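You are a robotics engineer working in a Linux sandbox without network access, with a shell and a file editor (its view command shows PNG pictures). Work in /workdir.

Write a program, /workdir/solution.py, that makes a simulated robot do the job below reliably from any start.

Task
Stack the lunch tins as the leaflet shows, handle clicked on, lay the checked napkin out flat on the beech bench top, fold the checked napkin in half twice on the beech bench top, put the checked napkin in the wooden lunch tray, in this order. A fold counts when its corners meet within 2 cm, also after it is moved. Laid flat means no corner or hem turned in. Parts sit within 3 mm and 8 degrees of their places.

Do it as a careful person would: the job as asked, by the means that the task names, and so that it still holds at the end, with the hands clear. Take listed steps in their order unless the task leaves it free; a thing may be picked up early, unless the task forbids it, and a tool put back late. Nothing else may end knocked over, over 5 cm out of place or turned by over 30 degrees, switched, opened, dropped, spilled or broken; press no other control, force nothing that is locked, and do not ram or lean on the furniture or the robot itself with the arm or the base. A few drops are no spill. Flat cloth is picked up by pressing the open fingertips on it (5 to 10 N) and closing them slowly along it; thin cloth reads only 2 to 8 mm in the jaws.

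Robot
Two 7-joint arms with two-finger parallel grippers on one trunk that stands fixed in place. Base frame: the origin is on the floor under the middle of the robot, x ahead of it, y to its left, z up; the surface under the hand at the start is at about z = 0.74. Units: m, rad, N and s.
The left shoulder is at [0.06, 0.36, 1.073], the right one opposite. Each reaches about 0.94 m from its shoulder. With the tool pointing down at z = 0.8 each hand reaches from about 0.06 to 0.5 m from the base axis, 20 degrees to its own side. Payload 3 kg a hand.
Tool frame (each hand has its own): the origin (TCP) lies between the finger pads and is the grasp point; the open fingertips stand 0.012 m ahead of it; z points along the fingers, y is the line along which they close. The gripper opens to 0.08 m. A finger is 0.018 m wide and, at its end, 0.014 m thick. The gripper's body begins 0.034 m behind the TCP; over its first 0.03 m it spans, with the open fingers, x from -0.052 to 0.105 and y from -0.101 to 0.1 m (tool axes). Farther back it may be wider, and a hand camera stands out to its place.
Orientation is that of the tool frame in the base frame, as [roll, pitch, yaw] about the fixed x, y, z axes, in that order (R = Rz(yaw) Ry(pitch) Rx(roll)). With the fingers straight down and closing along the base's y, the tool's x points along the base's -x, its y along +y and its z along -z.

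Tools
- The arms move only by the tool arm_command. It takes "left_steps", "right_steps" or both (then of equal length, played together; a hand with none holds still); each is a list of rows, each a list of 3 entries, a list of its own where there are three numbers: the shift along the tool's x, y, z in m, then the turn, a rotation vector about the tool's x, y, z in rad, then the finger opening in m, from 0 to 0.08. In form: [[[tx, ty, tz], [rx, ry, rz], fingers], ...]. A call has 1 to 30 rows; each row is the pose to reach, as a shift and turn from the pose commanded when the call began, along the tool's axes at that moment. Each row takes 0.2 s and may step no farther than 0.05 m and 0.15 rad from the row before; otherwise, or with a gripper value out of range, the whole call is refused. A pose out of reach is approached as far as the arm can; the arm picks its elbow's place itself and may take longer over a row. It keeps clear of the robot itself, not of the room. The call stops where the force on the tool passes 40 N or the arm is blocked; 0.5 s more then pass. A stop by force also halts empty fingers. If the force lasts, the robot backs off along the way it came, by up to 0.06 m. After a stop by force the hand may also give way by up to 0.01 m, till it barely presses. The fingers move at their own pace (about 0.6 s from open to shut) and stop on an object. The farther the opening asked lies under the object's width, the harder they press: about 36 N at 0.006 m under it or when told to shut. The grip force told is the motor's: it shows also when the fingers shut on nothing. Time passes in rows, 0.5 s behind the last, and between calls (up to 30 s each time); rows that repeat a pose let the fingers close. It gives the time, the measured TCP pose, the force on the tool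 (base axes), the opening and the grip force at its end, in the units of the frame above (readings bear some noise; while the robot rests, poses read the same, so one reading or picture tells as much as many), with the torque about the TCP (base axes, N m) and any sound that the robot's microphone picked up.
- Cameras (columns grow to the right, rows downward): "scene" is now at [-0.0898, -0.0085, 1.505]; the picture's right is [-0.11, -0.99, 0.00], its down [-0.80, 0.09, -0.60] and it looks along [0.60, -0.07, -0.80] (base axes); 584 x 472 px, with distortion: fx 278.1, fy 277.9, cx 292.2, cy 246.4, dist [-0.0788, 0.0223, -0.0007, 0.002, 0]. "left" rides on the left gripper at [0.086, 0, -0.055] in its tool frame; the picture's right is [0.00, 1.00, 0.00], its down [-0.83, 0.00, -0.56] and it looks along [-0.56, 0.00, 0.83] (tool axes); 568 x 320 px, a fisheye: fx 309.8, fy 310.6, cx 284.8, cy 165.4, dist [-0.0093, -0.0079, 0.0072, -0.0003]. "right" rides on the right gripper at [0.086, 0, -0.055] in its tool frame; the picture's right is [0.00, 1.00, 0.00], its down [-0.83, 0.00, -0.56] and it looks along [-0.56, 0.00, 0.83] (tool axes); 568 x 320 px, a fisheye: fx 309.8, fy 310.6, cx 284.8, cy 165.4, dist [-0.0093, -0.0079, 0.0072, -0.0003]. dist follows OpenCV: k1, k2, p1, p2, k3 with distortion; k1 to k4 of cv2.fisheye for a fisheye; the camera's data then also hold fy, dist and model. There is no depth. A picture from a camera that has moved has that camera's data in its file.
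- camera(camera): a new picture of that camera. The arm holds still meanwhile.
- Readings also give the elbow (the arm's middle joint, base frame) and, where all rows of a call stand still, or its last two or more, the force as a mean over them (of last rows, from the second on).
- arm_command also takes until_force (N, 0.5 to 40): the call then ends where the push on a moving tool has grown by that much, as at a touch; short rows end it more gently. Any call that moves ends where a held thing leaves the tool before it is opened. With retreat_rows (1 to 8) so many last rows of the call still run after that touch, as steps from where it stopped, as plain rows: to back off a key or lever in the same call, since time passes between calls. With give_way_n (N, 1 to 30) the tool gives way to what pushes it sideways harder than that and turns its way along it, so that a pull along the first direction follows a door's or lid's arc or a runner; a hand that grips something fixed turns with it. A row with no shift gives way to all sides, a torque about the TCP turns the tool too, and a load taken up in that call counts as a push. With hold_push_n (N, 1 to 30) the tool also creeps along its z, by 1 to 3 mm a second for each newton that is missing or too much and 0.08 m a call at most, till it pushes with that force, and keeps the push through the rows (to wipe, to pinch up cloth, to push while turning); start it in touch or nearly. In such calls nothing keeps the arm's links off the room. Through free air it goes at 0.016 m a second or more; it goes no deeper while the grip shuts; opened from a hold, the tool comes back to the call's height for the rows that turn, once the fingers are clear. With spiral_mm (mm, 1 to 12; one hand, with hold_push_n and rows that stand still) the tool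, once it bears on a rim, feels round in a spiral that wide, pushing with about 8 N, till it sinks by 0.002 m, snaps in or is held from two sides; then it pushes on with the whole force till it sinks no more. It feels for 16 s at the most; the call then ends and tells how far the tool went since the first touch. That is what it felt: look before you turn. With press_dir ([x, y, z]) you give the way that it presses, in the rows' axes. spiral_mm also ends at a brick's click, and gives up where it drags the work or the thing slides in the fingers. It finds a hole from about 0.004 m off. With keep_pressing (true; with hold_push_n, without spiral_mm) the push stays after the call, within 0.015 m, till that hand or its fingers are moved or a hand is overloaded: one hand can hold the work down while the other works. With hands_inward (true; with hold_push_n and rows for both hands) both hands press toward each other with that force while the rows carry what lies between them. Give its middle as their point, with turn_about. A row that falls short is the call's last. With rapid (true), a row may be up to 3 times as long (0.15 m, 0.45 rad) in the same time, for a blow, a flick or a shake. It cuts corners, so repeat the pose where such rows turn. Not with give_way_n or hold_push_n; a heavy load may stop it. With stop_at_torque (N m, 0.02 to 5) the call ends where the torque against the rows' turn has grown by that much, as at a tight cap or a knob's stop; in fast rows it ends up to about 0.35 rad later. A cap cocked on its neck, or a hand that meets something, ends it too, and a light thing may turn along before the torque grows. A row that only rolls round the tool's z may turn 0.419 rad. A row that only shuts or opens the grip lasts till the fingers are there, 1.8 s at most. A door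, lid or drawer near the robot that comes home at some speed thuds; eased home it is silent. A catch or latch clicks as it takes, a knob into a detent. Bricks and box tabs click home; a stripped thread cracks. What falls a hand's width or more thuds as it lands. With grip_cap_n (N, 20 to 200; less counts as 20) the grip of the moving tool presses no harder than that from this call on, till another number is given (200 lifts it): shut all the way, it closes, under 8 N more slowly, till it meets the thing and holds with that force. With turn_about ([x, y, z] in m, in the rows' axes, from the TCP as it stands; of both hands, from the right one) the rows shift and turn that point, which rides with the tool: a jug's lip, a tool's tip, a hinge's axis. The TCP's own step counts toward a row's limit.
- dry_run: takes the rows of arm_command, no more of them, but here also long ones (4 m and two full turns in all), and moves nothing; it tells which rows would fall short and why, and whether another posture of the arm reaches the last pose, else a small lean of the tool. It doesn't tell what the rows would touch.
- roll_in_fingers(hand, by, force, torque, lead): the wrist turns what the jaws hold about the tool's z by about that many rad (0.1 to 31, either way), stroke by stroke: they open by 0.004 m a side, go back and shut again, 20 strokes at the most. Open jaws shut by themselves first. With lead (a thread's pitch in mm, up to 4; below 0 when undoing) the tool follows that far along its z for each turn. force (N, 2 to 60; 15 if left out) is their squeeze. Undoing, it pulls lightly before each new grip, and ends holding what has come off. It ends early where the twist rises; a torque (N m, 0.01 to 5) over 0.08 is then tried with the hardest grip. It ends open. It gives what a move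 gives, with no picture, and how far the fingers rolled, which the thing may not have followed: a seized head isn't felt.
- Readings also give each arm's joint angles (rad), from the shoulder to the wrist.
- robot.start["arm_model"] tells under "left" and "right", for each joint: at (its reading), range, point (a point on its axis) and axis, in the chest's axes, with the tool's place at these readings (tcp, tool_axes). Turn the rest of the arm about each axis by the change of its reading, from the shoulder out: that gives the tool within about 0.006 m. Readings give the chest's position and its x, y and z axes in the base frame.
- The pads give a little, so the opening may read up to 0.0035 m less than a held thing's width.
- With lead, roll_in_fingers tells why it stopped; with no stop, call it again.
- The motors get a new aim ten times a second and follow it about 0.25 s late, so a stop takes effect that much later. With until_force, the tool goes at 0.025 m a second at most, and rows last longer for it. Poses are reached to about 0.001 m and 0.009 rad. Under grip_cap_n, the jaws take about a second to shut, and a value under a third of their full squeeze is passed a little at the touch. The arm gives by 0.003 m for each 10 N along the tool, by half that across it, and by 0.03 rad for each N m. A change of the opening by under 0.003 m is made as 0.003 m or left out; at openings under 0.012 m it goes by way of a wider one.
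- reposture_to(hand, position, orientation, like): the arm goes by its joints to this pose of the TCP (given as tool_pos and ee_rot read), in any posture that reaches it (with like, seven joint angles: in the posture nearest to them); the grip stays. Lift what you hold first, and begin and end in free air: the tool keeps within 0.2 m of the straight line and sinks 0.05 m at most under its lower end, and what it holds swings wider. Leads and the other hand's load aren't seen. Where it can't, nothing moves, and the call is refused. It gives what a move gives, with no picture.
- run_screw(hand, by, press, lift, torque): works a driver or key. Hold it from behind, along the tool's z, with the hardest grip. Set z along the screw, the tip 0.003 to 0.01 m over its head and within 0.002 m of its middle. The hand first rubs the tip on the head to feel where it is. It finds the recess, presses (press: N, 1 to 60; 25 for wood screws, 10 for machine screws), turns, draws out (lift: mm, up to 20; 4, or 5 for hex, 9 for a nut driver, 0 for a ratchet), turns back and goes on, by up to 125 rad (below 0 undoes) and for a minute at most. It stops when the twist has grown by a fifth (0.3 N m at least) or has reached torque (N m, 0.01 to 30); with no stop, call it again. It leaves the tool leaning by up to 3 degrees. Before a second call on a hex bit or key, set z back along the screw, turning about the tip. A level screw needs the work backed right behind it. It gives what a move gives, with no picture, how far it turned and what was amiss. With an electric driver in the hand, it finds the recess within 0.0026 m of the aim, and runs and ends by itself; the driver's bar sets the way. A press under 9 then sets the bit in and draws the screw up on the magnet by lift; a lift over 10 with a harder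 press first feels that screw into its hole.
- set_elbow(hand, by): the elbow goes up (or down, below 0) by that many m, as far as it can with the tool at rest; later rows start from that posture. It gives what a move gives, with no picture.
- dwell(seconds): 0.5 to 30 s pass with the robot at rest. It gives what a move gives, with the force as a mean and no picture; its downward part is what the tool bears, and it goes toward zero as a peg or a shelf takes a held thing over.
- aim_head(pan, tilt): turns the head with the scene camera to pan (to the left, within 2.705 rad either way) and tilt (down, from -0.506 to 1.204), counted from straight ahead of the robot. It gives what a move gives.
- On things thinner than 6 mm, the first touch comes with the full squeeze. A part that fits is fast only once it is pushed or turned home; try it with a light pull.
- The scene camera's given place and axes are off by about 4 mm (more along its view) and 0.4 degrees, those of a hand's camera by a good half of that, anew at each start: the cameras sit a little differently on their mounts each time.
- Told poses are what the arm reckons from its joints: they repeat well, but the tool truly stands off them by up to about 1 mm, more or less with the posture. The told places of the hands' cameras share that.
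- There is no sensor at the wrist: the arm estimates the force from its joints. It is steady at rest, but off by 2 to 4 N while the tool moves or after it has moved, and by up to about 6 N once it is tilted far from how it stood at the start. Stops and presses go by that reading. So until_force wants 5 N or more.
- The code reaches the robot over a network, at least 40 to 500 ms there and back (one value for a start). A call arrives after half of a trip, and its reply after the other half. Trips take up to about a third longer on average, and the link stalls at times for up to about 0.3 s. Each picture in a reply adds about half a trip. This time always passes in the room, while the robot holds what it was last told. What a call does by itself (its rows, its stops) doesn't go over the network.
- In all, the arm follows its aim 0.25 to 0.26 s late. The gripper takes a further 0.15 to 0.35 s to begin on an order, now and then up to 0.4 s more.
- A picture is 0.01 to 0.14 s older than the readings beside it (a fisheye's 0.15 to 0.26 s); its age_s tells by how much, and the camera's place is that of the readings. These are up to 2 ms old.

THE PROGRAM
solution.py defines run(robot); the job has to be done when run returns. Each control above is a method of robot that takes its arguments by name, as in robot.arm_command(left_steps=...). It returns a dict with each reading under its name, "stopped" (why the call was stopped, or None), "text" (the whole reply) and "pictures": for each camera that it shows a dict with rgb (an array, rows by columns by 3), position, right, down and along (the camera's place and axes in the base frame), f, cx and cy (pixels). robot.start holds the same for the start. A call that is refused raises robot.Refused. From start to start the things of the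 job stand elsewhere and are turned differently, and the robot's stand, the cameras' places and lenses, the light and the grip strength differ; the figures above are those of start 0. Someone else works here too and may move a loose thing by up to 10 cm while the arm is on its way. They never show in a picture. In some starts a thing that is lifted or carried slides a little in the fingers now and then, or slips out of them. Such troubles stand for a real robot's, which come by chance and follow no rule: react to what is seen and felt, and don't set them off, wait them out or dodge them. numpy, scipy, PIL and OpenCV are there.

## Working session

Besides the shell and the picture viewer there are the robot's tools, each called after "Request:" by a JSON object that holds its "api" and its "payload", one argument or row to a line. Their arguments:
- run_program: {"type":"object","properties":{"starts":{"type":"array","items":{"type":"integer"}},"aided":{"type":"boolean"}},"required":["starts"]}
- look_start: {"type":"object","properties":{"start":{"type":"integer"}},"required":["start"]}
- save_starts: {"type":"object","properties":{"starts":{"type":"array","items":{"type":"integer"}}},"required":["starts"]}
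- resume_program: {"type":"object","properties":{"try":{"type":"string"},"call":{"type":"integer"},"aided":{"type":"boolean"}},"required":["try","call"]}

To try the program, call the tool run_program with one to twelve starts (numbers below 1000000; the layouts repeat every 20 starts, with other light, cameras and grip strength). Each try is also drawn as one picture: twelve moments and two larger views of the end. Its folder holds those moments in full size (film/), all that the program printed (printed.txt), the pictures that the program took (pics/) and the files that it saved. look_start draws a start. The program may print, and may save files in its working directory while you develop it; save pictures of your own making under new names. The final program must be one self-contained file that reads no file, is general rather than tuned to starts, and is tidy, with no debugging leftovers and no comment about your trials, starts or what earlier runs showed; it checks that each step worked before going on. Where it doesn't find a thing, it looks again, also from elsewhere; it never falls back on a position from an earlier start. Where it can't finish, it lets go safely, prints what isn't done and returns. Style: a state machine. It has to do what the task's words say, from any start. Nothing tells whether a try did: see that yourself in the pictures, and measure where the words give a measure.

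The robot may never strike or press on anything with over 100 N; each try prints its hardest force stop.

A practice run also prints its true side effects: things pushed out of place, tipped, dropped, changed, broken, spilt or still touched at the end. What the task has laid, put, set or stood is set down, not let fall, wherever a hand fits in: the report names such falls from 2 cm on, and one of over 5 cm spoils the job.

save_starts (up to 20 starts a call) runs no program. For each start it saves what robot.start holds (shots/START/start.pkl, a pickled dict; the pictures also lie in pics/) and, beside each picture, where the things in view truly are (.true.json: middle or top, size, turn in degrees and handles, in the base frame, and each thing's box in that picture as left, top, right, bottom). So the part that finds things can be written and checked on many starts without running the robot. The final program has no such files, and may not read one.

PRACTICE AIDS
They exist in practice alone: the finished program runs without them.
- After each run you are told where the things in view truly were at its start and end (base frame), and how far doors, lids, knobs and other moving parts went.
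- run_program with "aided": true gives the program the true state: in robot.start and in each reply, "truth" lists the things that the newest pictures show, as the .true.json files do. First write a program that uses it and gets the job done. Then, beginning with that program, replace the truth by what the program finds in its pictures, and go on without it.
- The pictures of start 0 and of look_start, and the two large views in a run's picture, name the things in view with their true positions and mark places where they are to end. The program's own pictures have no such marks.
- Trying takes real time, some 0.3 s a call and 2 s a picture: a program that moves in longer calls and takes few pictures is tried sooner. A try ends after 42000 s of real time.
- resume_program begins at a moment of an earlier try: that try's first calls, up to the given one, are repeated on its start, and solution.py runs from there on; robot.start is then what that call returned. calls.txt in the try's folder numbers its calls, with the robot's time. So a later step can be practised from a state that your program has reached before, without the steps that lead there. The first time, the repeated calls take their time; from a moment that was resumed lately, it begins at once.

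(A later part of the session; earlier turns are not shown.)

```bash
cd /workdir; cat dev/p7_napkin.py
```

```text
# ---------------------------------------------------------------- handling the napkin

ONE_LAYER = 0.0012
TWO_LAYERS = 0.0028
CLOSE_PITCH = 0.2
CLOSE_SPAN = 0.125
HALF = NAPKIN / 2
DROP = 0.007
GATHER = 0.033
END_GATHER = 0.033
END_ROLL = 0.0013
END_PITCH = 0.2
END_SPAN = 0.125
RIDGE_OPENING = 0.045
OVERLAP = 0.026


@dataclass(frozen=True)
class Lay:
    """A way to lay down cloth that hangs from both hands; side tells which way across their line they draw it."""
    middle: np.ndarray
    angle: float
    side: int
    span: float
    length: float
    pitch: float = 0.0
    extra: float = 0.05
    floor: float = BENCH_Z
    twist: float = 0.0

    @property
    def way(self):
        return across(heading(self.angle)) * self.side

    @property
    def end(self):
        return self.middle + self.way * (self.length - GATHER) / 2

    def path(self):
        """How far behind its last place and how high the held edge is on its way down."""
        return ((self.length + self.extra, self.length + 0.027), (self.length - 0.02, self.length - 0.033),
                (0.035, 0.029), (0, DROP))

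    def stations(self):
        """Poses of the hands from where the cloth hangs free to where it lies with its middle in place."""
        return [{hand: pose.within_reach(hand, min(0.08 + 2.5 * up, 0.6)) for hand, pose in pair(
            self.end - self.way * back, self.angle, self.span, self.floor + FINGERTIP + up, 0.0, self.pitch, self.twist).items()}
            for back, up in self.path()]

    def footprint(self, width):
        return rectangle(self.middle - self.way * self.extra / 2, self.angle, width, self.length + GATHER + self.extra)

    def corners(self, width, way):
        """The left and right corner of the laid cloth's edge that faces a way."""
        return edge_toward(rectangle(self.middle, self.angle, width, self.length + GATHER)[::6], way)


class Drape(Lay):
    """A lay that draws the lower half out backward and then lays the held half over it."""

    def path(self):
        return ((-0.048, 0.342), (0.027, 0.282), (0.177, 0.132), (0.257, 0.087), (0.18, 0.127),
                (0.11, 0.122), (0.05, 0.075), (0.02, 0.032), (0, DROP + 0.003))

    def footprint(self, width):
        return rectangle(self.middle + self.way * 0.01, self.angle, width, self.length + 0.1)


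def edge_toward(quad, way):
    """The left and right corner of a four-sided figure's edge that faces a way."""
    ends = sorted(np.argsort(quad @ way)[2:], key=lambda k: -quad[k, 1])
    return [Corner(quad[k], unit(unit(quad[k - 1] - quad[k]) + unit(quad[k - 3] - quad[k])), np.pi / 2, 0) for k in ends]


class Napkin:
    """Lays the napkin out, folds it and puts it in the tray."""

    def __init__(self, arms, room):
        self.arms, self.room = arms, room
        board_edge = room.board.rim()[:, 1].min()
        self.site = vec(max(0.565, room.near + 0.24), min(board_edge - 0.25, room.right + 0.52))
        self.last_seen = self.site
        self.rest = Pose(vec(0.45, self.site[1] + 0.45, 1.1), -0.5)
        self.openings = 0
        self.spine = self.quad = None
        self.berth = self.plan_berth()

    # ------------------------------------------------------------ looking

    def glance(self, hand, at, half, cell=0.0012):
        return Cloth(Plan(self.arms.look(hand), at, half, self.room.level(at) + 0.002, cell))

    def look(self, at=None, distance=0.58):
        """The whole napkin from above; if it is cut off or missing, from other places too."""
        places = [self.last_seen if at is None else at, self.site, self.room.tray.centre, self.site + (-0.15, 0.15),
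                  self.site + (0.15, 0.0)]
        cloth = None
        for attempt in range(7):
            place = places.pop(0)
            view = viewpoint(vec(place + (0.07 * distance, 0), BENCH_Z), distance, 0.0, 0.1).within_reach("right")
            self.arms.travel({"right": view, "left": self.rest}, self.room, leeway=0.2)
            cloth = self.glance("right", place, 0.55 * distance, distance / 400)
            if cloth.area and (not cloth.cut.any() or attempt >= 2):
                self.last_seen = cloth.middle
                return cloth
            if cloth.area:
                places.insert(0, cloth.middle + (0.02 * attempt, 0))
            distance = min(distance * 1.25, 0.62)
            if not places:
                break
        raise Trouble("the napkin is not to be seen")

    def close_look(self, hand, corner):
        """A corner as the hand that hovers over it sees it, and the cloth round it."""
        cloth = self.glance(hand, corner.tip, 0.12, 0.0008)
        near = [k for k in cloth.corners if dist(k.tip, corner.tip) < 0.03]
        return min(near, key=lambda k: dist(k.tip, corner.tip), default=corner), cloth

    # ------------------------------------------------------------ taking and laying

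    def holds(self, hand, least=ONE_LAYER):
        return self.arms.pose[hand].opening == 0 and least < self.arms.width(hand) < 0.03

    def press(self, grips, inward=None, force=8):
        """Set the open fingertips on the cloth and shut them; with inward, the inner finger stays put."""
        arms = self.arms
        arms.follow({hand: [grip.shifted(z=0.011), grip] for hand, grip in grips.items()}, ease=3)
        rows = {hand: [grip] * 4 + [grip.but(opening=0.0)] for hand, grip in grips.items()}
        if inward is not None:
            shares = 0.2, 0.4, 0.6, 0.8, 1, 1, 1, 1, 1
            rows = {hand: [grip] * 4 + [grip.but(opening=grip.opening * (1 - shut)).shifted(*inward * grip.opening * moved / 2)
                                        for shut, moved in zip(shares, (0, *shares))] for hand, grip in grips.items()}
        arms.play(rows, hold_push_n=force, grip_cap_n=25)
        if max(arms.width(hand) for hand in grips) > 0.008:
            arms.play({hand: [arms.pose[hand].but(opening=0.0)] * 3 for hand in grips})

    def pinch(self, grips, inward=None, force=8):
        """Take cloth off the bench and lift it a little; across an edge, one hand shuts after the other."""
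        arms = self.arms
        grips = {hand: grip.at_height(self.room.level(grip.point[:2]) + FINGERTIP + 0.003 + 0.009 * np.hypot(*grip.lean))
                 for hand, grip in grips.items()}
        arms.travel({hand: grip.shifted(z=0.085) for hand, grip in grips.items()}, self.room)
        arms.follow({hand: [grip.shifted(z=0.03)] for hand, grip in grips.items()})
        if inward is None or len(grips) == 1:
            self.press(grips, inward, force)
        else:
            self.press({"right": grips["right"]}, inward, force)
            slack = unit(grips["left"].point - grips["right"].point)[:2] * 0.004
            arms.play({"right": [arms.pose["right"].but(opening=0.0).shifted(*slack, 0.003)]})
            self.press({"left": grips["left"]}, inward, force)
        arms.play(arms.rows({hand: [arms.pose[hand].but(opening=0.0).shifted(z=z) for z in (0.015, 0.04)]
                             for hand in grips}, 0.13))
        return all(self.holds(hand) for hand in grips)

    def hem_grip(self, hand, spot, inward, yaw, gather=GATHER, thickness=0.0012):
        """A grip across an edge: one finger just outside it on the bench, the other on the cloth."""
        opening = gather + 0.011
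        roll = -thickness / (opening + 0.009) * across(inward)
        return Pose(vec(spot + inward * (gather - opening / 2), self.room.level(spot) + FINGERTIP),
                    nearest_angle(yaw, -SIDE[hand] * 1.2, 2 * np.pi), opening, roll)

    def tip_grip(self, hand, corner, side):
        """A grip across one hem of a corner, and the way in which it closes."""
        hem = corner.hem(side)
        return self.hem_grip(hand, corner.tip + hem * 0.016, -side * across(hem), bearing(hem)), -side * across(hem)

    def edge_grips(self, left, right, cloths=None):
        """Grips of both hands across the edge between two corners, the way they close, and the side the edge faces."""
        edge, length = unit(right.tip - left.tip), dist(right.tip, left.tip)
        side = np.sign(across(edge) @ (left.inward + right.inward))
        inward = across(edge) * side
        span, pitch, *fold = (length - 0.032, 0.0) if length > 0.25 else (END_SPAN, END_PITCH, END_GATHER, END_ROLL)
        grips = {}
        for hand, pose in pair((left.tip + right.tip) / 2, bearing(-edge), span, 0).items():
            spot = cloths[hand].edge_at(pose.point[:2], inward) if cloths else None
            grips[hand] = self.hem_grip(hand, pose.point[:2] if spot is None else spot, inward, pose.yaw, *fold).pitched(pitch)
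        return grips, inward, side

    def take_edge(self, left, right):
        """Both hands take an edge after a close look at its ends; gives the side it faces, or 0 if they missed."""
        grips = self.edge_grips(left, right)[0]
        apart = 0.05 * (dist(left.tip, right.tip) < 0.25)
        self.arms.travel({hand: grip.shifted(*-apart * heading(grip.yaw), 0.12) for hand, grip in grips.items()}, self.room)
        corners, cloths = zip(self.close_look("left", left), self.close_look("right", right))
        grips, inward, side = self.edge_grips(*corners, dict(zip(HANDS, cloths)))
        if self.pinch(grips, inward):
            return side
        self.put_back(HANDS)
        return 0

    def corner_grip(self, hand, corner, depth, opening):
        spot = corner.tip + corner.inward * depth
        return Pose(vec(spot, self.room.level(spot) + FINGERTIP), easy_yaw(hand, bearing(corner.inward)), opening)

    def release(self, hands, outward=(0.0, 0.0)):
        """Open the hands, with the inner fingers staying put, and lift them."""
        arms = self.arms
        start = {hand: arms.pose[hand] for hand in hands}
        arms.play({hand: [pose.but(opening=0.034).shifted(*np.multiply(outward, by)) for by in (0, 0.008, 0.015)]
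                   for hand, pose in start.items()})
        arms.follow({hand: [arms.pose[hand].shifted(z=z) for z in (0.03, 0.09)] for hand in hands}, leeway=0.2)

    def put_back(self, hands):
        """Set down what was only just lifted."""
        self.arms.follow({hand: [self.arms.pose[hand].shifted(z=-0.025)] for hand in hands}, ease=2)
        self.release(hands)

    def let_go(self):
        """After trouble: lower what is still held onto the free bench and open the hands."""
        arms = self.arms
        arms.pose = {hand: arms.measured(hand) for hand in HANDS}
        holding = [hand for hand in HANDS if self.holds(hand)]
        for hand in HANDS:
            if hand not in holding:
                pose = arms.pose[hand].but(opening=0.04)
                aside = Pose(vec(0.45, self.site[1] + 0.45 * SIDE[hand], 1.1), -0.5 * SIDE[hand])
                arms.go(hand, pose, pose.at_height(max(pose.point[2], 1.0)), aside, leeway=1)
        if holding:
            shift = self.site - np.mean([arms.pose[hand].point[:2] for hand in holding], 0)
            high = {hand: arms.pose[hand].at_height(max(arms.pose[hand].point[2], 1.0)) for hand in holding}
            low = {hand: pose.shifted(*shift) for hand, pose in high.items()}
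            arms.follow({hand: [high[hand], low[hand], low[hand].at_height(0.8)] for hand in holding}, leeway=1)
            self.release(holding)
        self.last_seen = self.site

    def ease(self, lay):
        return min(self.room.ease(poses) for poses in lay.stations()) + 0.01

    def plan_lay(self, wish, width, sides, leeway=0.3, step=0.02, then=lambda lay: 1):
        """The lay nearest to the wished one that suits both arms and what follows, with the cloth on the free bench."""
        def margin(lay):
            gap = self.room.floor_gap(lay.footprint(width))
            for test in (then, self.ease):
                gap = gap - 0.02 if gap < -0.02 else min(gap, test(lay))
            return gap

        changes = product(np.arange(-4, 5) * step, np.arange(-4, 5) * step, np.arange(-2, 3) * leeway / 2, sides)
        changes = sorted(changes, key=lambda c: np.hypot(c[0], c[1]) + 0.15 * abs(c[2]))
        lay, ease = best((replace(wish, middle=wish.middle + (x, y), angle=wish.angle + twist, side=side)
                          for x, y, twist, side in changes), margin)
        log('  plan', lay.middle, np.degrees(lay.angle), lay.side, ease)
        return lay

    def hoist(self, lay):
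        """Lift the cloth in both hands till it hangs, and bring it to where the lay begins."""
        arms = self.arms
        first = lay.stations()[0]
        left, right = (arms.pose[hand].point for hand in HANDS)
        middle, span = (left + right) / 2, dist(left, right)
        angle = nearest_angle(bearing(left - right), np.pi / 2, 2 * np.pi)
        twist = arms.pose["right"].yaw - angle
        goal = (first["left"].point + first["right"].point) / 2
        top = max(goal[2], middle[2])
        route = [{hand: arms.pose[hand].at_height(middle[2] + min(0.14, top - middle[2])) for hand in HANDS}]
        for share in (0.25, 0.5, 0.75):
            z = min(top, route[0]["left"].point[2] + 0.5 * share)
            poses = pair(middle[:2] + (goal - middle)[:2] * share, angle + (lay.angle - angle) * share,
                         span + (lay.span - span) * share, z, 0.0, lay.pitch, twist + (lay.twist - twist) * share)
            route.append({hand: pose.within_reach(hand, 0.4) for hand, pose in poses.items()})
        self.draw(route + [first])

    def draw(self, stations, **options):
        self.arms.follow({hand: [poses[hand] for poses in stations] for hand in HANDS}, leeway=0.03, **options)
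        if not all(self.holds(hand) for hand in HANDS):
            raise Trouble("the napkin slipped")

    def lay(self, lay, hands=HANDS):
        """Let the cloth hang, draw it down onto its place, and open the hands."""
        self.hoist(lay)
        self.draw(lay.stations()[1:], ease=3)
        self.release(hands, lay.way)
        self.last_seen = lay.middle

    def spread(self, side, span, twist=0.0):
        """Lay the napkin out from the two neighbouring corners in the hands."""
        angle = np.pi / 2 + np.clip(-0.1 - self.site[1], 0, 0.2)
        self.lay(self.plan_lay(Lay(self.site, angle, side, span, NAPKIN - GATHER, extra=0.06, twist=twist), NAPKIN, [side]))

    # ------------------------------------------------------------ laying it flat

    def suits(self, hand, grip):
        return self.room.ease({hand: grip}) > -0.01 and grip.point[0] > self.room.near + 0.03

    def take_first_corner(self, cloth):
        """The right hand takes a corner, or else any part; gives how its yaw differs from the corner's middle line."""
        corners = [k for k in cloth.corners if self.suits("right", self.corner_grip("right", k, 0.02, 0.05))]
        corners.sort(key=lambda k: 2 * (k.tip[1] - cloth.middle[1]) - k.grade)
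        choice = max(self.openings - 1, 0) // 2 % (len(corners) + 1)
        self.openings += 1
        if choice == len(corners):
            grip = Pose(vec(cloth.middle, 0), 0.7 * self.openings % 2, 0.05)
            return 0.0 if self.pinch({"right": grip}) else None
        corner = corners[choice]
        self.arms.travel({"right": self.corner_grip("right", corner, 0.0, OPEN).shifted(z=0.15)}, self.room)
        corner, close = self.close_look("right", corner)
        layered = self.openings % 2 == 0
        for side in sorted((-1, 1), key=lambda s: -close.lies_flat_along(corner, -s)):
            grip, inward = self.tip_grip("right", corner, side)
            if layered:
                grip, inward = Pose(vec(corner.tip + corner.hem(side) * 0.02 + inward * 0.036, grip.point[2]), grip.yaw, 0.036), None
            if corner.grade > 0.3 and self.suits("right", grip):
                if self.pinch({"right": grip}, inward):
                    return side * np.pi / 4
                self.put_back(["right"])
                break
        return 0.0 if self.pinch({"right": self.corner_grip("right", corner, 0.03, 0.06)}) else None

    def draw_out(self, twist):
        """Let the napkin hang from the right hand and draw it along the bench, so that its far corner comes last."""
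        arms = self.arms
        start, end = vec(max(0.42, self.room.near + 0.11), self.site[1] + 0.17), self.site + (0.08, -0.33)
        way = unit(end - start)
        path = [Pose(vec(start + way * along, BENCH_Z + up), bearing(-way) + twist, 0.0).within_reach("right")
                for along, up in ((0.08, 0.45), (0.0, 0.51), (0.07, 0.41), (0.25, 0.35), (0.46, 0.17), (0.53, 0.13))]
        arms.go("right", arms.pose["right"].shifted(z=0.12), *path, leeway=0.05)
        if not self.holds("right"):
            raise Trouble("the napkin slipped")
        return start + way * 0.14, way

    def far_end(self, near, way):
        """The end of the drawn-out napkin, seen by the left hand."""
        view = viewpoint(vec(near, BENCH_Z), 0.34, bearing(way), 0.45).within_reach("left")
        self.arms.travel({"left": view}, self.room, leeway=0.1)
        cloth = self.glance("left", near, 0.24)
        if not len(cloth.outline):
            raise Trouble("the napkin's far end is not to be seen")
        tip = cloth.outline[np.argmin(cloth.outline @ way)]
        ends = [k for k in cloth.corners if (k.tip - tip) @ way < 0.025 and k.inward @ way > 0.5]
        return max(ends, key=lambda k: k.grade, default=Corner(tip, way, np.pi / 2, 0))

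    def take_diagonal(self, twist):
        """Get opposite corners into the hands; the right hand moves to the far end as long as that is too near."""
        arms = self.arms
        for regrasps in range(3):
            near, way = self.draw_out(twist)
            held = arms.pose["right"]
            for attempt in range(3):
                end = self.far_end(near, way)
                grip = self.corner_grip("left", end, 0.03 + 0.006 * attempt, 0.065)
                span = dist(grip.point, held.point)
                log('  span', span)
                if span < (0.375, 0.35, 0.3)[regrasps] or self.room.ease({"left": grip, "right": held}) < -0.01:
                    break
                if self.pinch({"left": grip}):
                    return twist, span
                self.release(["left"])
            arms.follow({"left": [self.rest], "right": [held.shifted(*-way * 0.13).at_height(0.8)]}, leeway=0.1)
            self.release(["right"])
            grip, twist = self.corner_grip("right", end, 0.03, 0.06), 0.0
            if regrasps == 2 or not self.suits("right", grip) or not self.pinch({"right": grip}):
                break
        raise Trouble("no opposite corners were caught")

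    def take_apex(self, lay):
        """The left hand takes the upper point of the triangle; gives the side to which its hem faces."""
        near = lay.middle - lay.way * 0.1
        held = self.arms.pose["right"]
        for attempt in range(3):
            view = viewpoint(vec(near, BENCH_Z), 0.3, bearing(held.point[:2] - near), 0.55).within_reach("left")
            self.arms.travel({"left": view}, self.room, leeway=0.1)
            corners = self.glance("left", near, 0.2).corners
            if not corners:
                break
            apex = max(corners, key=lambda k: 0.05 * k.grade - k.tip @ lay.way)
            side = max((-1, 1), key=lambda s: apex.hem(s) @ (held.point[:2] - apex.tip))
            grip, inward = self.tip_grip("left", apex, side)
            grip, ease = best([grip, grip.pitched(CLOSE_PITCH)], lambda g: self.room.ease({"left": g, "right": held}))
            if ease < -0.01:
                break
            if self.pinch({"left": grip}, inward) and (attempt or not self.holds("left", TWO_LAYERS)):
                return -side
            self.put_back(["left"])
        raise Trouble("no second corner was caught")

    def open_up(self, cloth):
        """From a heap by way of a triangle to two neighbouring corners."""
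        twist = self.take_first_corner(cloth)
        if twist is None:
            raise Trouble("the napkin was not caught")
        twist, span = self.take_diagonal(twist)
        span = min(span + 0.01, 0.43)
        wish = Lay(self.site + (0.006, 0), np.radians(80), -1, span, 0.235, CLOSE_PITCH, twist=twist)
        lay = self.plan_lay(wish, span - 0.05, [-1], 0.1)
        self.lay(lay, ["left"])
        side = self.take_apex(lay)
        self.spread(side, 0.31, twist - side * np.pi / 4 if twist else 0.0)

    def lay_again(self, cloth):
        """Lay the napkin anew from its neatest hem; tells whether one was within reach."""
        def margin(ends):
            grips = self.edge_grips(*ends)[0]
            left, right = (grips[hand].point[:2] for hand in HANDS)
            return min(self.room.ease(grips), left[1] - right[1] + 0.1, self.room.floor_gap(np.array([left, right])) - 0.02)

        for hem in cloth.hems():
            ends, ease = best((hem, hem[::-1]), margin, 1)
            if ease > -0.008:
                side = self.take_edge(*ends)
                if side:
                    self.spread(side, 0.316)
                return True
        return False

    def flatten(self):
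        relays = 0
        for _ in range(9):
            cloth = self.look()
            match, lack = cloth.flatness()
            log('flat?', cloth.area / NAPKIN ** 2, match, lack, len(cloth.hems()))
            if match > 0.5 and lack < 0.014 and cloth.area > 0.95 * NAPKIN ** 2:
                return cloth
            if cloth.area > 0.62 * NAPKIN ** 2 and relays < 4 and self.lay_again(cloth):
                relays += 1
            else:
                relays = 0
                self.open_up(cloth)
        raise Trouble("the napkin does not lie flat")

    # ------------------------------------------------------------ folding

    def middle_grips(self, cloth):
        """Grips of both hands astride the border between the checks that halves the open napkin."""
        quad = cloth.quad()
        middles = (quad + np.roll(quad, 1, 0)) / 2
        lines = [((middles[k] + middles[k - 2]) / 2, nearest_angle(bearing(middles[k] - middles[k - 2]), np.pi / 2),
                  dist(middles[k], middles[k - 2]) - 0.05) for k in (0, 1)]
        lines.sort(key=lambda line: abs(line[1] - np.pi / 2))
        line, _ = best(lines, lambda line: self.room.ease(pair(*line, BENCH_Z + FINGERTIP)), 0)
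        grips, way, along = pair(*line, BENCH_Z + FINGERTIP, RIDGE_OPENING), across(heading(line[1])), heading(line[1])
        self.arms.travel({hand: grip.shifted(z=0.1) for hand, grip in grips.items()}, self.room)
        spots = {hand: grip.point[:2] - SIDE[hand] * along * 0.015 for hand, grip in grips.items()}
        border = nearest_angle(0, np.angle(sum(np.exp(1j * cloth.phase(spot, way)) for spot in spots.values())))
        for hand, spot in spots.items():
            beyond = nearest_angle(self.glance(hand, spot, 0.06, 0.0008).phase(spot, way) - border, 0, 2 * np.pi)
            log('  border', hand, nearest_angle(cloth.phase(spot, way) - border, 0, 2 * np.pi) / np.pi * CHECK * 1000, beyond / np.pi * CHECK * 1000)
            grips[hand] = grips[hand].shifted(*-way * CHECK * beyond / np.pi)
        return grips, line[2]

    def fold_once(self, cloth):
        """Pinch a ridge along the middle, lift it so that the halves hang together, and lay them down."""
        def next_grips(lay):
            return self.room.ease(self.edge_grips(*lay.corners(NAPKIN, -heading(nearest_angle(lay.angle, 0))))[0])

        grips, span = self.middle_grips(cloth)
        if not self.pinch(grips, force=10):
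            self.put_back(HANDS)
            raise Trouble("the napkin's middle was not caught")
        self.lay(self.plan_lay(Lay(self.site, np.radians(160), 1, span, 0.16), NAPKIN, [1, -1], 0.2, then=next_grips))
        self.folded(NAPKIN, HALF)

    def folded(self, length, width):
        """The corners of the folded napkin, the first side being a long one; it has to be neat and of that size."""
        cloth = self.look(distance=0.22 + 0.75 * length)
        quad = cloth.quad()
        if quad is not None:
            if dist(quad[0], quad[1]) < dist(quad[1], quad[2]):
                quad = np.roll(quad, 1, 0)
            excess = np.linalg.norm(quad - np.roll(quad, -1, 0), axis=1) - (length, width, length, width)
            log('folded', excess, cloth.area / (length * width))
            if -0.024 < excess.min() and excess.max() < 0.016 and cloth.area > 0.85 * length * width:
                self.quad = quad
                return quad
        raise Trouble("the fold is not neat")

    def take_folded(self, way, length):
        """Both hands take the edge of the folded napkin that faces a way."""
        for _ in range(3):
            if self.take_edge(*edge_toward(self.quad, way)):
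                return
            self.part_hands()
            self.folded(length, HALF)
        raise Trouble("the folded napkin was not caught")

    def plan_drape(self):
        """Where to fold the second time, so that the tray can be brought alongside."""
        later = replace(self.room, tray=self.berth)

        def beside_tray(lay):
            packet = rectangle(lay.middle, lay.angle, HALF, HALF)
            return min(self.berth.gap(packet).min() - 0.005, later.ease(self.edge_grips(*lay.corners(HALF, -lay.way))[0]))

        wish = Drape(self.site + (0.01, 0.1), np.radians(90), 1, END_SPAN, 0.146, END_PITCH)
        return self.plan_lay(wish, HALF, [1], 0.4, 0.025, beside_tray)

    def onto_lower_half(self, lay):
        """The drape moved so that the held end comes down on the end that lies on the bench."""
        ends, sides = [], []
        for hand in HANDS:
            cloth = self.glance(hand, lay.middle, 0.17, 0.001)
            outward = SIDE[hand] * heading(lay.angle)
            end = cloth.edge_at(lay.end + lay.way * OVERLAP + outward * 0.045, -lay.way, 0.07)
            side = None if end is None else cloth.edge_at(end - lay.way * 0.045 + outward * 0.043, -outward, 0.04)
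            if side is None:
                raise Trouble("the napkin's lower half is not to be seen")
            ends.append(end)
            sides.append(side)
        moved = replace(lay, angle=nearest_angle(bearing(ends[0] - ends[1]), lay.angle))
        middle = crossing((ends[0], heading(moved.angle)), (np.mean(sides, 0), moved.way))
        log('  lower', (middle - lay.end) * 1000, np.degrees(moved.angle - lay.angle), dist(*sides))
        return replace(moved, middle=moved.middle + middle - moved.way * OVERLAP - moved.end)

    def fold_twice(self):
        """Lift the strip by its near end, draw its lower half out on the bench and lay the upper half over it."""
        along = unit(self.quad[1] + self.quad[2] - self.quad[0] - self.quad[3])
        self.take_folded(-along * np.sign(along[0]), NAPKIN)
        lay = self.plan_drape()
        self.hoist(lay)
        self.draw(lay.stations()[1:5])
        lay = self.onto_lower_half(lay)
        self.draw(lay.stations()[5:], ease=3)
        self.release(HANDS, lay.way)
        self.spine, self.last_seen = -lay.way, lay.middle
        self.part_hands()
        self.folded(HALF, HALF)

    def part_hands(self):
        self.arms.follow({hand: [self.arms.pose[hand].shifted(y=0.03 * SIDE[hand], z=0.12)] for hand in HANDS}, leeway=0.2)

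    # ------------------------------------------------------------ into the tray

    def tray_lay(self, tray):
        return Lay(tray.centre, tray.yaw + np.pi / 2, -1, END_SPAN, 0.14, END_PITCH, floor=TRAY_FLOOR + 0.003)

    def plan_berth(self):
        """The place farthest to the right where both hands reach into the tray."""
        def margin(tray):
            gap = self.room.floor_gap(tray.rim(), tray=False) + 0.012
            return gap - 0.02 if gap < 0 else min(gap, self.ease(self.tray_lay(tray)))

        places = product(np.arange(-0.4, -0.2, 0.015), np.arange(0.44, 0.57, 0.015), (0.0, 0.2))
        berth, ease = best((Square(vec(x, y), yaw, TRAY_HALF) for y, x, yaw in places), margin)
        log('  berth', berth.centre, berth.yaw, ease)
        return berth

    def put_in_tray(self):
        self.last_seen = self.quad.mean(0)
        self.folded(HALF, HALF)
        self.take_folded(self.spine, HALF)
        self.lay(self.tray_lay(self.room.tray))
        self.part_hands()
        self.check_in_tray()

    def check_in_tray(self):
        self.last_seen = self.room.tray.centre
        if self.room.tray.gap(self.folded(HALF, HALF)).max() > 0:
            raise Trouble("the napkin is not inside the tray")
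```

```bash
cd /workdir; cat dev/p1_core.py dev/p2_arms.py dev/p3_room.py
```

```text
"""Stack the lunch tins, then flatten the napkin, fold it twice and put it in the tray."""
from contextlib import suppress
from dataclasses import dataclass, replace
from itertools import combinations, product

import cv2
import numpy as np
from scipy import ndimage, optimize
from scipy.spatial.transform import Rotation

HANDS = ("left", "right")
SIDE = {"left": 1.0, "right": -1.0}
SHOULDER = {hand: np.array([0.06, 0.36 * SIDE[hand], 1.073]) for hand in HANDS}
BENCH_Z = 0.74
FINGERTIP = 0.0125
OPEN = 0.08
CAMERA_AT = np.array([0.086, 0.0, -0.055])
CAMERA_ALONG = np.array([-0.56, 0.0, 0.83]) / np.hypot(0.56, 0.83)
UP = np.array([0.0, 0.0, 1.0])


class Trouble(Exception):
    """A step did not work."""


# ---------------------------------------------------------------- geometry

def vec(*parts):
    return np.hstack(parts).astype(float)


def unit(v):
    return np.asarray(v, float) / (np.linalg.norm(v) + 1e-12)


def dist(a, b):
    return float(np.linalg.norm(np.subtract(a, b)))


def heading(angle):
    return np.array([np.cos(angle), np.sin(angle)])


def bearing(v):
    return float(np.arctan2(v[1], v[0]))


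def across(v):
    return np.array([-v[1], v[0]])


def nearest_angle(angle, wish, period=np.pi):
    """The angle plus whole periods that lies nearest to the wished one."""
    return wish + (angle - wish + period / 2) % period - period / 2


def turn(rotvec):
    return cv2.Rodrigues(np.asarray(rotvec, float))[0]


def fit_line(points):
    """A point on the best straight line through the points, and its direction."""
    middle = points.mean(0)
    return middle, np.linalg.svd(points - middle, full_matrices=False)[2][0]


def crossing(first, second):
    normals = np.array([across(first[1]), across(second[1])])
    return np.linalg.lstsq(normals, [normals[0] @ first[0], normals[1] @ second[0]], rcond=None)[0]


def best(options, margin, enough=0.02):
    """The first option that has enough margin, else the one with most, and its margin."""
    rated = []
    for option in options:
        rated.append((option, margin(option)))
        if rated[-1][1] >= enough:
            break
    if not rated:
        raise Trouble("there is no way to do it")
    return max(rated, key=lambda entry: entry[1])


@dataclass(frozen=True)
class Pose:
    """A tool pose: fingers down with the camera facing yaw, then leaned by a level rotation vector."""
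    point: np.ndarray
    yaw: float
    opening: float = OPEN
    lean: tuple = (0.0, 0.0)

    @property
    def axes(self):
        return turn(vec(self.lean, 0)) @ turn(UP * self.yaw) @ np.diag([-1.0, 1.0, -1.0])

    @property
    def flange(self):
        return self.point - 0.21 * self.axes[:, 2]

    def but(self, **changes):
        return replace(self, **changes)

    def shifted(self, x=0.0, y=0.0, z=0.0):
        return self.but(point=self.point + (x, y, z))

    def at_height(self, z):
        return self.but(point=vec(self.point[:2], z))

    def pitched(self, angle):
        """Leaned about the line of the jaws; above 0 the fingertips swing the way the camera faces."""
        return self.but(lean=self.lean - angle * across(heading(self.yaw)))

    def toward(self, goal, share):
        return Pose(self.point + (goal.point - self.point) * share, self.yaw + (goal.yaw - self.yaw) * share,
                    goal.opening, self.lean + np.subtract(goal.lean, self.lean) * share)

    def reach(self, hand):
        """How far the arm, with its elbow up, stays from being too folded or too stretched."""
        fingers, flange = self.axes[:, 2], self.flange - SHOULDER[hand]
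        along = flange @ fingers
        span = np.hypot(along, np.linalg.norm(flange - along * fingers) - 0.088)
        return min(span - 0.275, 0.71 - span)

    def within_reach(self, hand, most=0.7):
        """Leaned toward or away from the shoulder no more than the arm needs."""
        hinge = across(unit((self.point - SHOULDER[hand])[:2]))
        angles = sorted(np.arange(-most, most + 0.01, 0.05), key=abs)
        leaned = (self.but(lean=self.lean + hinge * angle) for angle in [0.0] + angles)
        return best(leaned, lambda pose: pose.reach(hand), 0.01)[0]


def pair(middle, angle, span, z, opening=0.0, pitch=0.0, twist=0.0):
    """Poses of both hands on a line that runs from right to left at an angle, cameras outward; twist turns the right."""
    left, right = (Pose(vec(middle + SIDE[hand] * heading(angle) * span / 2, z), angle - np.pi * (hand == "left"),
                        opening).pitched(pitch) for hand in HANDS)
    return {"left": left, "right": right.but(yaw=angle + twist)}


def arm_gap(poses):
    """How far, seen from above, each wrist stays from the other forearm."""
    gaps = []
    for hand, other in (HANDS, HANDS[::-1]):
        arm, wrist = ((poses[h].flange - SHOULDER[other])[:2] for h in (other, hand))
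        gaps.append(dist(wrist, unit(arm) * np.clip(wrist @ unit(arm), 0, np.linalg.norm(arm) - 0.088)))
    return min(gaps) - 0.165


def viewpoint(target, distance, yaw, slant=0.0, opening=OPEN):
    """The pose from which the hand's camera looks at a point, slanted forward from straight down."""
    pose = Pose(np.zeros(3), yaw, opening).pitched(slant - np.arctan2(-CAMERA_ALONG[0], CAMERA_ALONG[2]))
    return pose.but(point=target - pose.axes @ (CAMERA_AT + CAMERA_ALONG * distance))


def easy_yaw(hand, yaw):
    """Of two opposite ways to hold the hand, the one that suits its wrist."""
    return nearest_angle(yaw, -SIDE[hand] * 0.8)


# ---------------------------------------------------------------- pictures

class View:
    """One picture with its camera model."""

    def __init__(self, picture):
        self.rgb = np.asarray(picture["rgb"])
        self.place = np.array(picture["position"], float)
        u, _, vt = np.linalg.svd(np.array([picture[k] for k in ("right", "down", "along")], float))
        self.axes = u @ vt
        self.focal = np.array([picture["f"], picture.get("fy", picture["f"])])
        self.centre = np.array([picture["cx"], picture["cy"]])
        self.lens = np.array(picture["dist"], float)
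        self.fisheye = picture["model"] == "fisheye"
        self.clear = np.ones(self.rgb.shape[:2], np.float32)

    def hide(self, points):
        """Leave out the part of the picture that a solid with these outer points covers."""
        cv2.fillConvexPoly(self.clear, cv2.convexHull(np.int32(self.project(points))), 0)

    def hide_fingers(self, point, axes, opening):
        for side in (-1, 1):
            outline = [[x, side * (opening / 2 + y), z] for x in (-0.013, 0.013)
                       for y, z in ((-0.002, 0.014), (0.017, 0.014), (0.05, -0.03), (0.0, -0.03))]
            self.hide(point + np.array(outline) @ axes.T)

    def project(self, points):
        """Pixels of points in the base frame."""
        q = (np.asarray(points, float) - self.place) @ self.axes.T
        k = self.lens
        if self.fisheye:
            r = np.hypot(q[..., 0], q[..., 1]) + 1e-12
            t = np.arctan2(r, q[..., 2])
            xy = q[..., :2] * (t * np.polyval([*k[::-1], 1], t * t) / r)[..., None]
        else:
            x, y = np.moveaxis(np.clip(q[..., :2] / np.maximum(q[..., 2:], 1e-3), -2, 2), -1, 0)
            r2 = x * x + y * y
            g = np.polyval([k[4], k[1], k[0], 1], r2)
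            xy = np.stack([x * g + 2 * k[2] * x * y + k[3] * (r2 + 2 * x * x),
                           y * g + k[2] * (r2 + 2 * y * y) + 2 * k[3] * x * y], -1)
        return xy * self.focal + self.centre

    def sample(self, points, image=None):
        """The picture's values at a two-dimensional array of points."""
        uv = self.project(points).astype(np.float32)
        return cv2.remap(self.rgb if image is None else image, uv[..., 0], uv[..., 1], cv2.INTER_LINEAR)


class Plan:
    """A picture redrawn as a map of one level plane; rows run along x, columns along y."""

    def __init__(self, view, middle, half, z, cell):
        steps = np.arange(-round(half / cell), round(half / cell) + 1) * cell
        self.origin, self.cell, self.z = np.asarray(middle[:2]) + steps[0], cell, z
        self.xy = np.stack(np.meshgrid(middle[0] + steps, middle[1] + steps, indexing="ij"), -1)
        points = np.dstack([self.xy, np.full(self.xy.shape[:2], z)])
        self.rgb = view.sample(points).astype(np.float32)
        self.seen = view.sample(points, view.clear) > 0.99

    def place(self, index):
        return self.origin + np.asarray(index, float) * self.cell

    def at(self, image, xy):
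        """Values of a map-sized image at places."""
        index = np.moveaxis((np.asarray(xy) - self.origin) / self.cell, -1, 0)
        return ndimage.map_coordinates(image.astype(np.float32), index, order=1)

    def grown(self, mask, by):
        """The mask grown by a distance, or shrunk where that is below 0."""
        if by < 0:
            return ~self.grown(~mask, -by)
        return cv2.distanceTransform((~mask).astype(np.uint8), cv2.DIST_L2, 5) * self.cell <= by

    def closed(self, mask, by):
        return self.grown(self.grown(mask, by), -by)

    def opened(self, mask, by):
        return self.grown(self.grown(mask, -by), by)


def chroma(rgb):
    """How much redder than green and how much greener than blue the colours are, as logarithms."""
    r, g, b = np.moveaxis(np.log(rgb + 6.0), -1, 0)
    return r - g, g - b


def largest_patch(mask, weight=None):
    labels, count = ndimage.label(mask)
    if not count:
        return mask
    sizes = ndimage.sum(mask if weight is None else weight, labels, range(1, count + 1))
    return labels == 1 + int(np.argmax(sizes))


# ---------------------------------------------------------------- the arms

class Arms:
    """Moves the hands through poses and keeps track of what they were last told."""

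    def __init__(self, robot):
        self.robot = robot
        self.reading = robot.start
        self.heard = ""
        self.pose = {h: Pose(np.zeros(3), -SIDE[h] * 1.2, min(max(self.width(h), 0.0), OPEN)) for h in HANDS}
        self.pose = {h: self.measured(h) for h in HANDS}

    def width(self, hand):
        return self.reading[hand + "_gripper_width"]

    def force(self, hand):
        return np.array(self.reading[hand + "_wrist_force"])

    def measured(self, hand):
        axes = Rotation.from_euler("xyz", self.reading[hand + "_ee_rot"]).as_matrix()
        lean = unit(np.cross(-UP, axes[:, 2])) * np.arccos(np.clip(-axes[2, 2], -1, 1))
        yaw = nearest_angle(bearing(-(turn(-lean) @ axes)[:, 0]), self.pose[hand].yaw, 2 * np.pi)
        return Pose(np.array(self.reading[hand + "_tool_pos"], float), yaw, self.pose[hand].opening, lean[:2])

    def play(self, rows, **options):
        """Send poses of 0.2 s each; returns why the robot stopped early, or None."""
        for first in range(0, len(next(iter(rows.values()))), 30):
            steps = {}
            for hand, poses in rows.items():
                origin, back = self.pose[hand].point, self.pose[hand].axes.T
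                steps[hand + "_steps"] = [
                    [(back @ (p.point - origin)).tolist(), Rotation.from_matrix(back @ p.axes).as_rotvec().tolist(),
                     float(p.opening)] for p in poses[first:first + 30]]
            self.reading = self.robot.arm_command(**steps, **options)
            self.heard += self.reading["text"].partition("heard:")[2]
            stopped = self.reading["stopped"]
            for hand, poses in rows.items():
                self.pose[hand] = poses[first:first + 30][-1]
                if stopped or "hold_push_n" in options or "give_way_n" in options:
                    self.pose[hand] = self.measured(hand)
            if stopped:
                return stopped
        return None

    def rows(self, routes, speed):
        """Cut routes with equal numbers of waypoints into rows that the hands play together."""
        rows = {hand: [] for hand in routes}
        last = {hand: self.pose[hand] for hand in routes}
        for goals in zip(*routes.values()):
            goals = dict(zip(routes, goals))
            need = max(max(dist(last[h].point, g.point) / (0.2 * speed),
                           (abs(g.yaw - last[h].yaw) + dist(g.lean, last[h].lean)) / 0.14) for h, g in goals.items())
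            count = max(int(np.ceil(need - 1e-6)), 1)
            for hand, goal in goals.items():
                rows[hand] += [last[hand].toward(goal, (k + 1) / count) for k in range(count)]
            last = goals
        return rows

    def follow(self, routes, speed=0.24, ease=0, leeway=0.02, **options):
        """Move hands along waypoints, the last stretch in at least ease rows; any stop on the way is trouble."""
        routes = {hand: list(route) for hand, route in routes.items()}
        for hand, route in routes.items():
            before = ([self.pose[hand]] + route)[-2]
            route[-1:-1] = [before.toward(route[-1], k / ease) for k in range(1, ease)]
        stopped = self.play(self.rows(routes, speed), **options)
        if stopped:
            raise Trouble(stopped)
        for hand in routes:
            short = dist(self.measured(hand).point, self.pose[hand].point)
            if short > 0.02:
                self.pose[hand] = self.measured(hand)
            if short > leeway:
                raise Trouble(f"the {hand} hand fell short")

    def go(self, hand, *route, **options):
        self.follow({hand: route}, **options)

    def look(self, camera):
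        view = View(self.robot.camera(camera=camera)["pictures"][camera])
        if camera in HANDS:
            pose = self.measured(camera)
            view.hide_fingers(pose.point, pose.axes, self.width(camera))
        return view

    def travel(self, goals, room, **options):
        """Up, across and down to poses, high enough to pass over whatever stands in the way."""
        if all(dist(self.pose[hand].point, goal.point) < 0.1 for hand, goal in goals.items()):
            return self.follow({hand: [goal] for hand, goal in goals.items()}, **options)
        for height in (0.85, 0.98, 1.1):
            routes = {}
            for hand, goal in goals.items():
                ends = self.pose[hand], goal
                routes[hand] = [p.at_height(max(p.point[2], height)).within_reach(hand) for p in ends] + [goal]
            if all(room.clearance(a.toward(b, share)) > 0.025
                   for a, b, _ in routes.values() for share in np.linspace(0.1, 0.9, 9)):
                break
        self.follow(routes, **options)


# ---------------------------------------------------------------- the room

TRAY_HALF = 0.125
TRAY_FLOOR = 0.745
TRAY_TOP = 0.77
BOARD_HALF = 0.16
BOARD_Z = 0.752
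HAND_BALLS = np.array([[0, y, -0.069, 0.035] for y in (-0.07, -0.035, 0, 0.035, 0.07)] + [
    [0, 0, -0.005, 0.02], [0, 0.03, -0.02, 0.015], [0, -0.03, -0.02, 0.015], [-0.033, 0, -0.056, 0.022],
    [0.05, 0, -0.065, 0.025], [0.086, 0, -0.06, 0.026], [0, 0, -0.16, 0.06]])


@dataclass(frozen=True)
class Square:
    centre: np.ndarray
    yaw: float
    half: float

    def gap(self, points):
        """Distances of points from the square, below 0 inside it."""
        way = heading(self.yaw)
        beyond = np.abs((points - self.centre) @ np.array([way, across(way)]).T) - self.half
        return np.linalg.norm(np.maximum(beyond, 0), axis=-1) + np.minimum(beyond.max(-1), 0)

    def rim(self):
        return rectangle(self.centre, self.yaw, 2 * self.half, 2 * self.half)


def rectangle(centre, angle, length, width):
    """Points along the sides of a rectangle whose length lies at an angle."""
    a, b = heading(angle) * length / 2, across(heading(angle)) * width / 2
    corners = centre + np.array([a + b, a - b, -a - b, b - a, a + b])
    return np.vstack([np.linspace(p, q, 6, endpoint=False) for p, q in zip(corners, corners[1:])])


@dataclass
class Room:
    """The bench's near and right edges and what stands on it; posts are rows of x, y, radius and top."""
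    near: float
    right: float
    board: Square
    tray: Square
    posts: np.ndarray

    def floor_gap(self, points, tray=True):
        """The least distance of points on the bench from its edges and from the things on it."""
        gaps = [points[:, 0] - self.near, points[:, 1] - self.right, self.board.gap(points),
                np.linalg.norm(points[:, None] - self.posts[:, :2], axis=-1) - self.posts[:, 2]]
        return min(gap.min() for gap in gaps + [self.tray.gap(points)] * tray)

    def level(self, xy):
        """The height of the surface at a place."""
        return BOARD_Z if self.board.gap(xy) < 0.03 else TRAY_FLOOR if self.tray.gap(xy) < 0 else BENCH_Z

    def clearance(self, pose):
        """How far a hand stays from the things that stand up from the bench."""
        balls = pose.point + HAND_BALLS[:, :3] @ pose.axes.T
        beside = np.linalg.norm(balls[:, None, :2] - self.posts[:, :2], axis=-1) - self.posts[:, 2]
        posts = np.maximum(beside, balls[:, 2:] - self.posts[:, 3]).min(1, initial=1)
        walls = np.maximum(abs(self.tray.gap(balls[:, :2])), balls[:, 2] - TRAY_TOP + 0.008)
        return (np.minimum(posts, walls) - HAND_BALLS[:, 3]).min()

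    def ease(self, poses):
        """The least margin that hands have to the limits of their arms and wrists, to things and to each other."""
        margins = [arm_gap(poses)] if len(poses) == 2 else []
        for hand, pose in poses.items():
            twist = SIDE[hand] * (pose.yaw - bearing(pose.point - SHOULDER[hand]))
            margins += [pose.reach(hand), 0.1 * min(1.9 - twist, twist + 3.45), self.clearance(pose)]
        return min(margins)


def find_square(plan, redness, half):
    """The square of that size which is redder along the inside of its sides than outside them, or None."""
    steps = np.arange(-round(1.5 * half / plan.cell), round(1.5 * half / plan.cell) + 1) * plan.cell
    grid = np.stack(np.meshgrid(steps, steps, indexing="ij"), -1)
    found = []
    for yaw in np.radians(np.arange(-45, 45, 2.5)):
        score = 0
        for way in (heading(yaw + k * np.pi / 2) for k in range(4)):
            inside = (half - grid @ way) / 0.01
            kernel = inside * np.exp(-inside ** 2) * (abs(grid @ across(way)) < half - 0.01)
            score += np.clip(cv2.filter2D(np.float32(redness), -1, 2 * kernel / abs(kernel).sum()), -0.15, 0.15) / 4
        found.append((score.max(), Square(plan.xy.reshape(-1, 2)[score.argmax()], yaw, half)))
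    score, square = max(found, key=lambda entry: entry[0])
    return square if score > 0.045 else None


def find_room(view):
    """The room as the head's camera shows it, or None."""
    plan = Plan(view, (0.62, -0.08), 0.78, BENCH_Z + 0.008, 0.004)
    x, y = np.moveaxis(plan.xy, -1, 0)
    redness, yellowness = chroma(cv2.GaussianBlur(plan.rgb, (0, 0), 0.8))
    middle = plan.seen & (np.hypot(x - 0.7, y + 0.15) < 0.25)
    red, yellow = np.median(redness[middle]), np.median(yellowness[middle])
    wood = plan.seen & (yellowness > 0.62 * yellow) & (redness > 0.4 * red)
    patch = largest_patch(plan.opened(wood, 0.012), middle)
    near = np.median(np.where(patch, x, np.inf).min(0)[patch.any(0)]) + 0.016
    right = np.median(np.where(patch, y, np.inf).min(1)[patch.any(1)][:150])
    shade = np.where(wood | (redness > red), np.clip(redness - red, -0.1, 0.25), 0)
    tray = find_square(plan, shade, TRAY_HALF)
    board = tray and find_square(plan, shade * (tray.gap(plan.xy) > 0.04), BOARD_HALF)
    if not board:
        return None
    others = plan.seen & ~wood & (x > near + 0.02) & (x < near + 0.7) & (y > right + 0.02) & (y < right + 1.19)
    others = plan.opened(others & (board.gap(plan.xy) > 0.03) & (tray.gap(plan.xy) > 0.02), 0.008)
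    labels, count = ndimage.label(plan.closed(others, 0.02))
    posts = [np.zeros((0, 4))]
    for thing in (labels == k + 1 for k in range(count)):
        napkin_or_arm = redness[thing].mean() > red or x[thing].min() < near + 0.04
        if not napkin_or_arm:
            depth = np.cumsum(thing, 0) * plan.cell
            height = np.minimum(0.02 + 1.4 * depth, 0.27 if thing.sum() * plan.cell ** 2 > 0.03 else 0.035)
            cells = np.dstack([x, y, np.full(x.shape, 0.018), BENCH_Z + height])
            posts.append(cells[::6, ::6][(thing & (depth < 0.2))[::6, ::6]])
    return Room(near, right, board, tray, np.vstack(posts))
```

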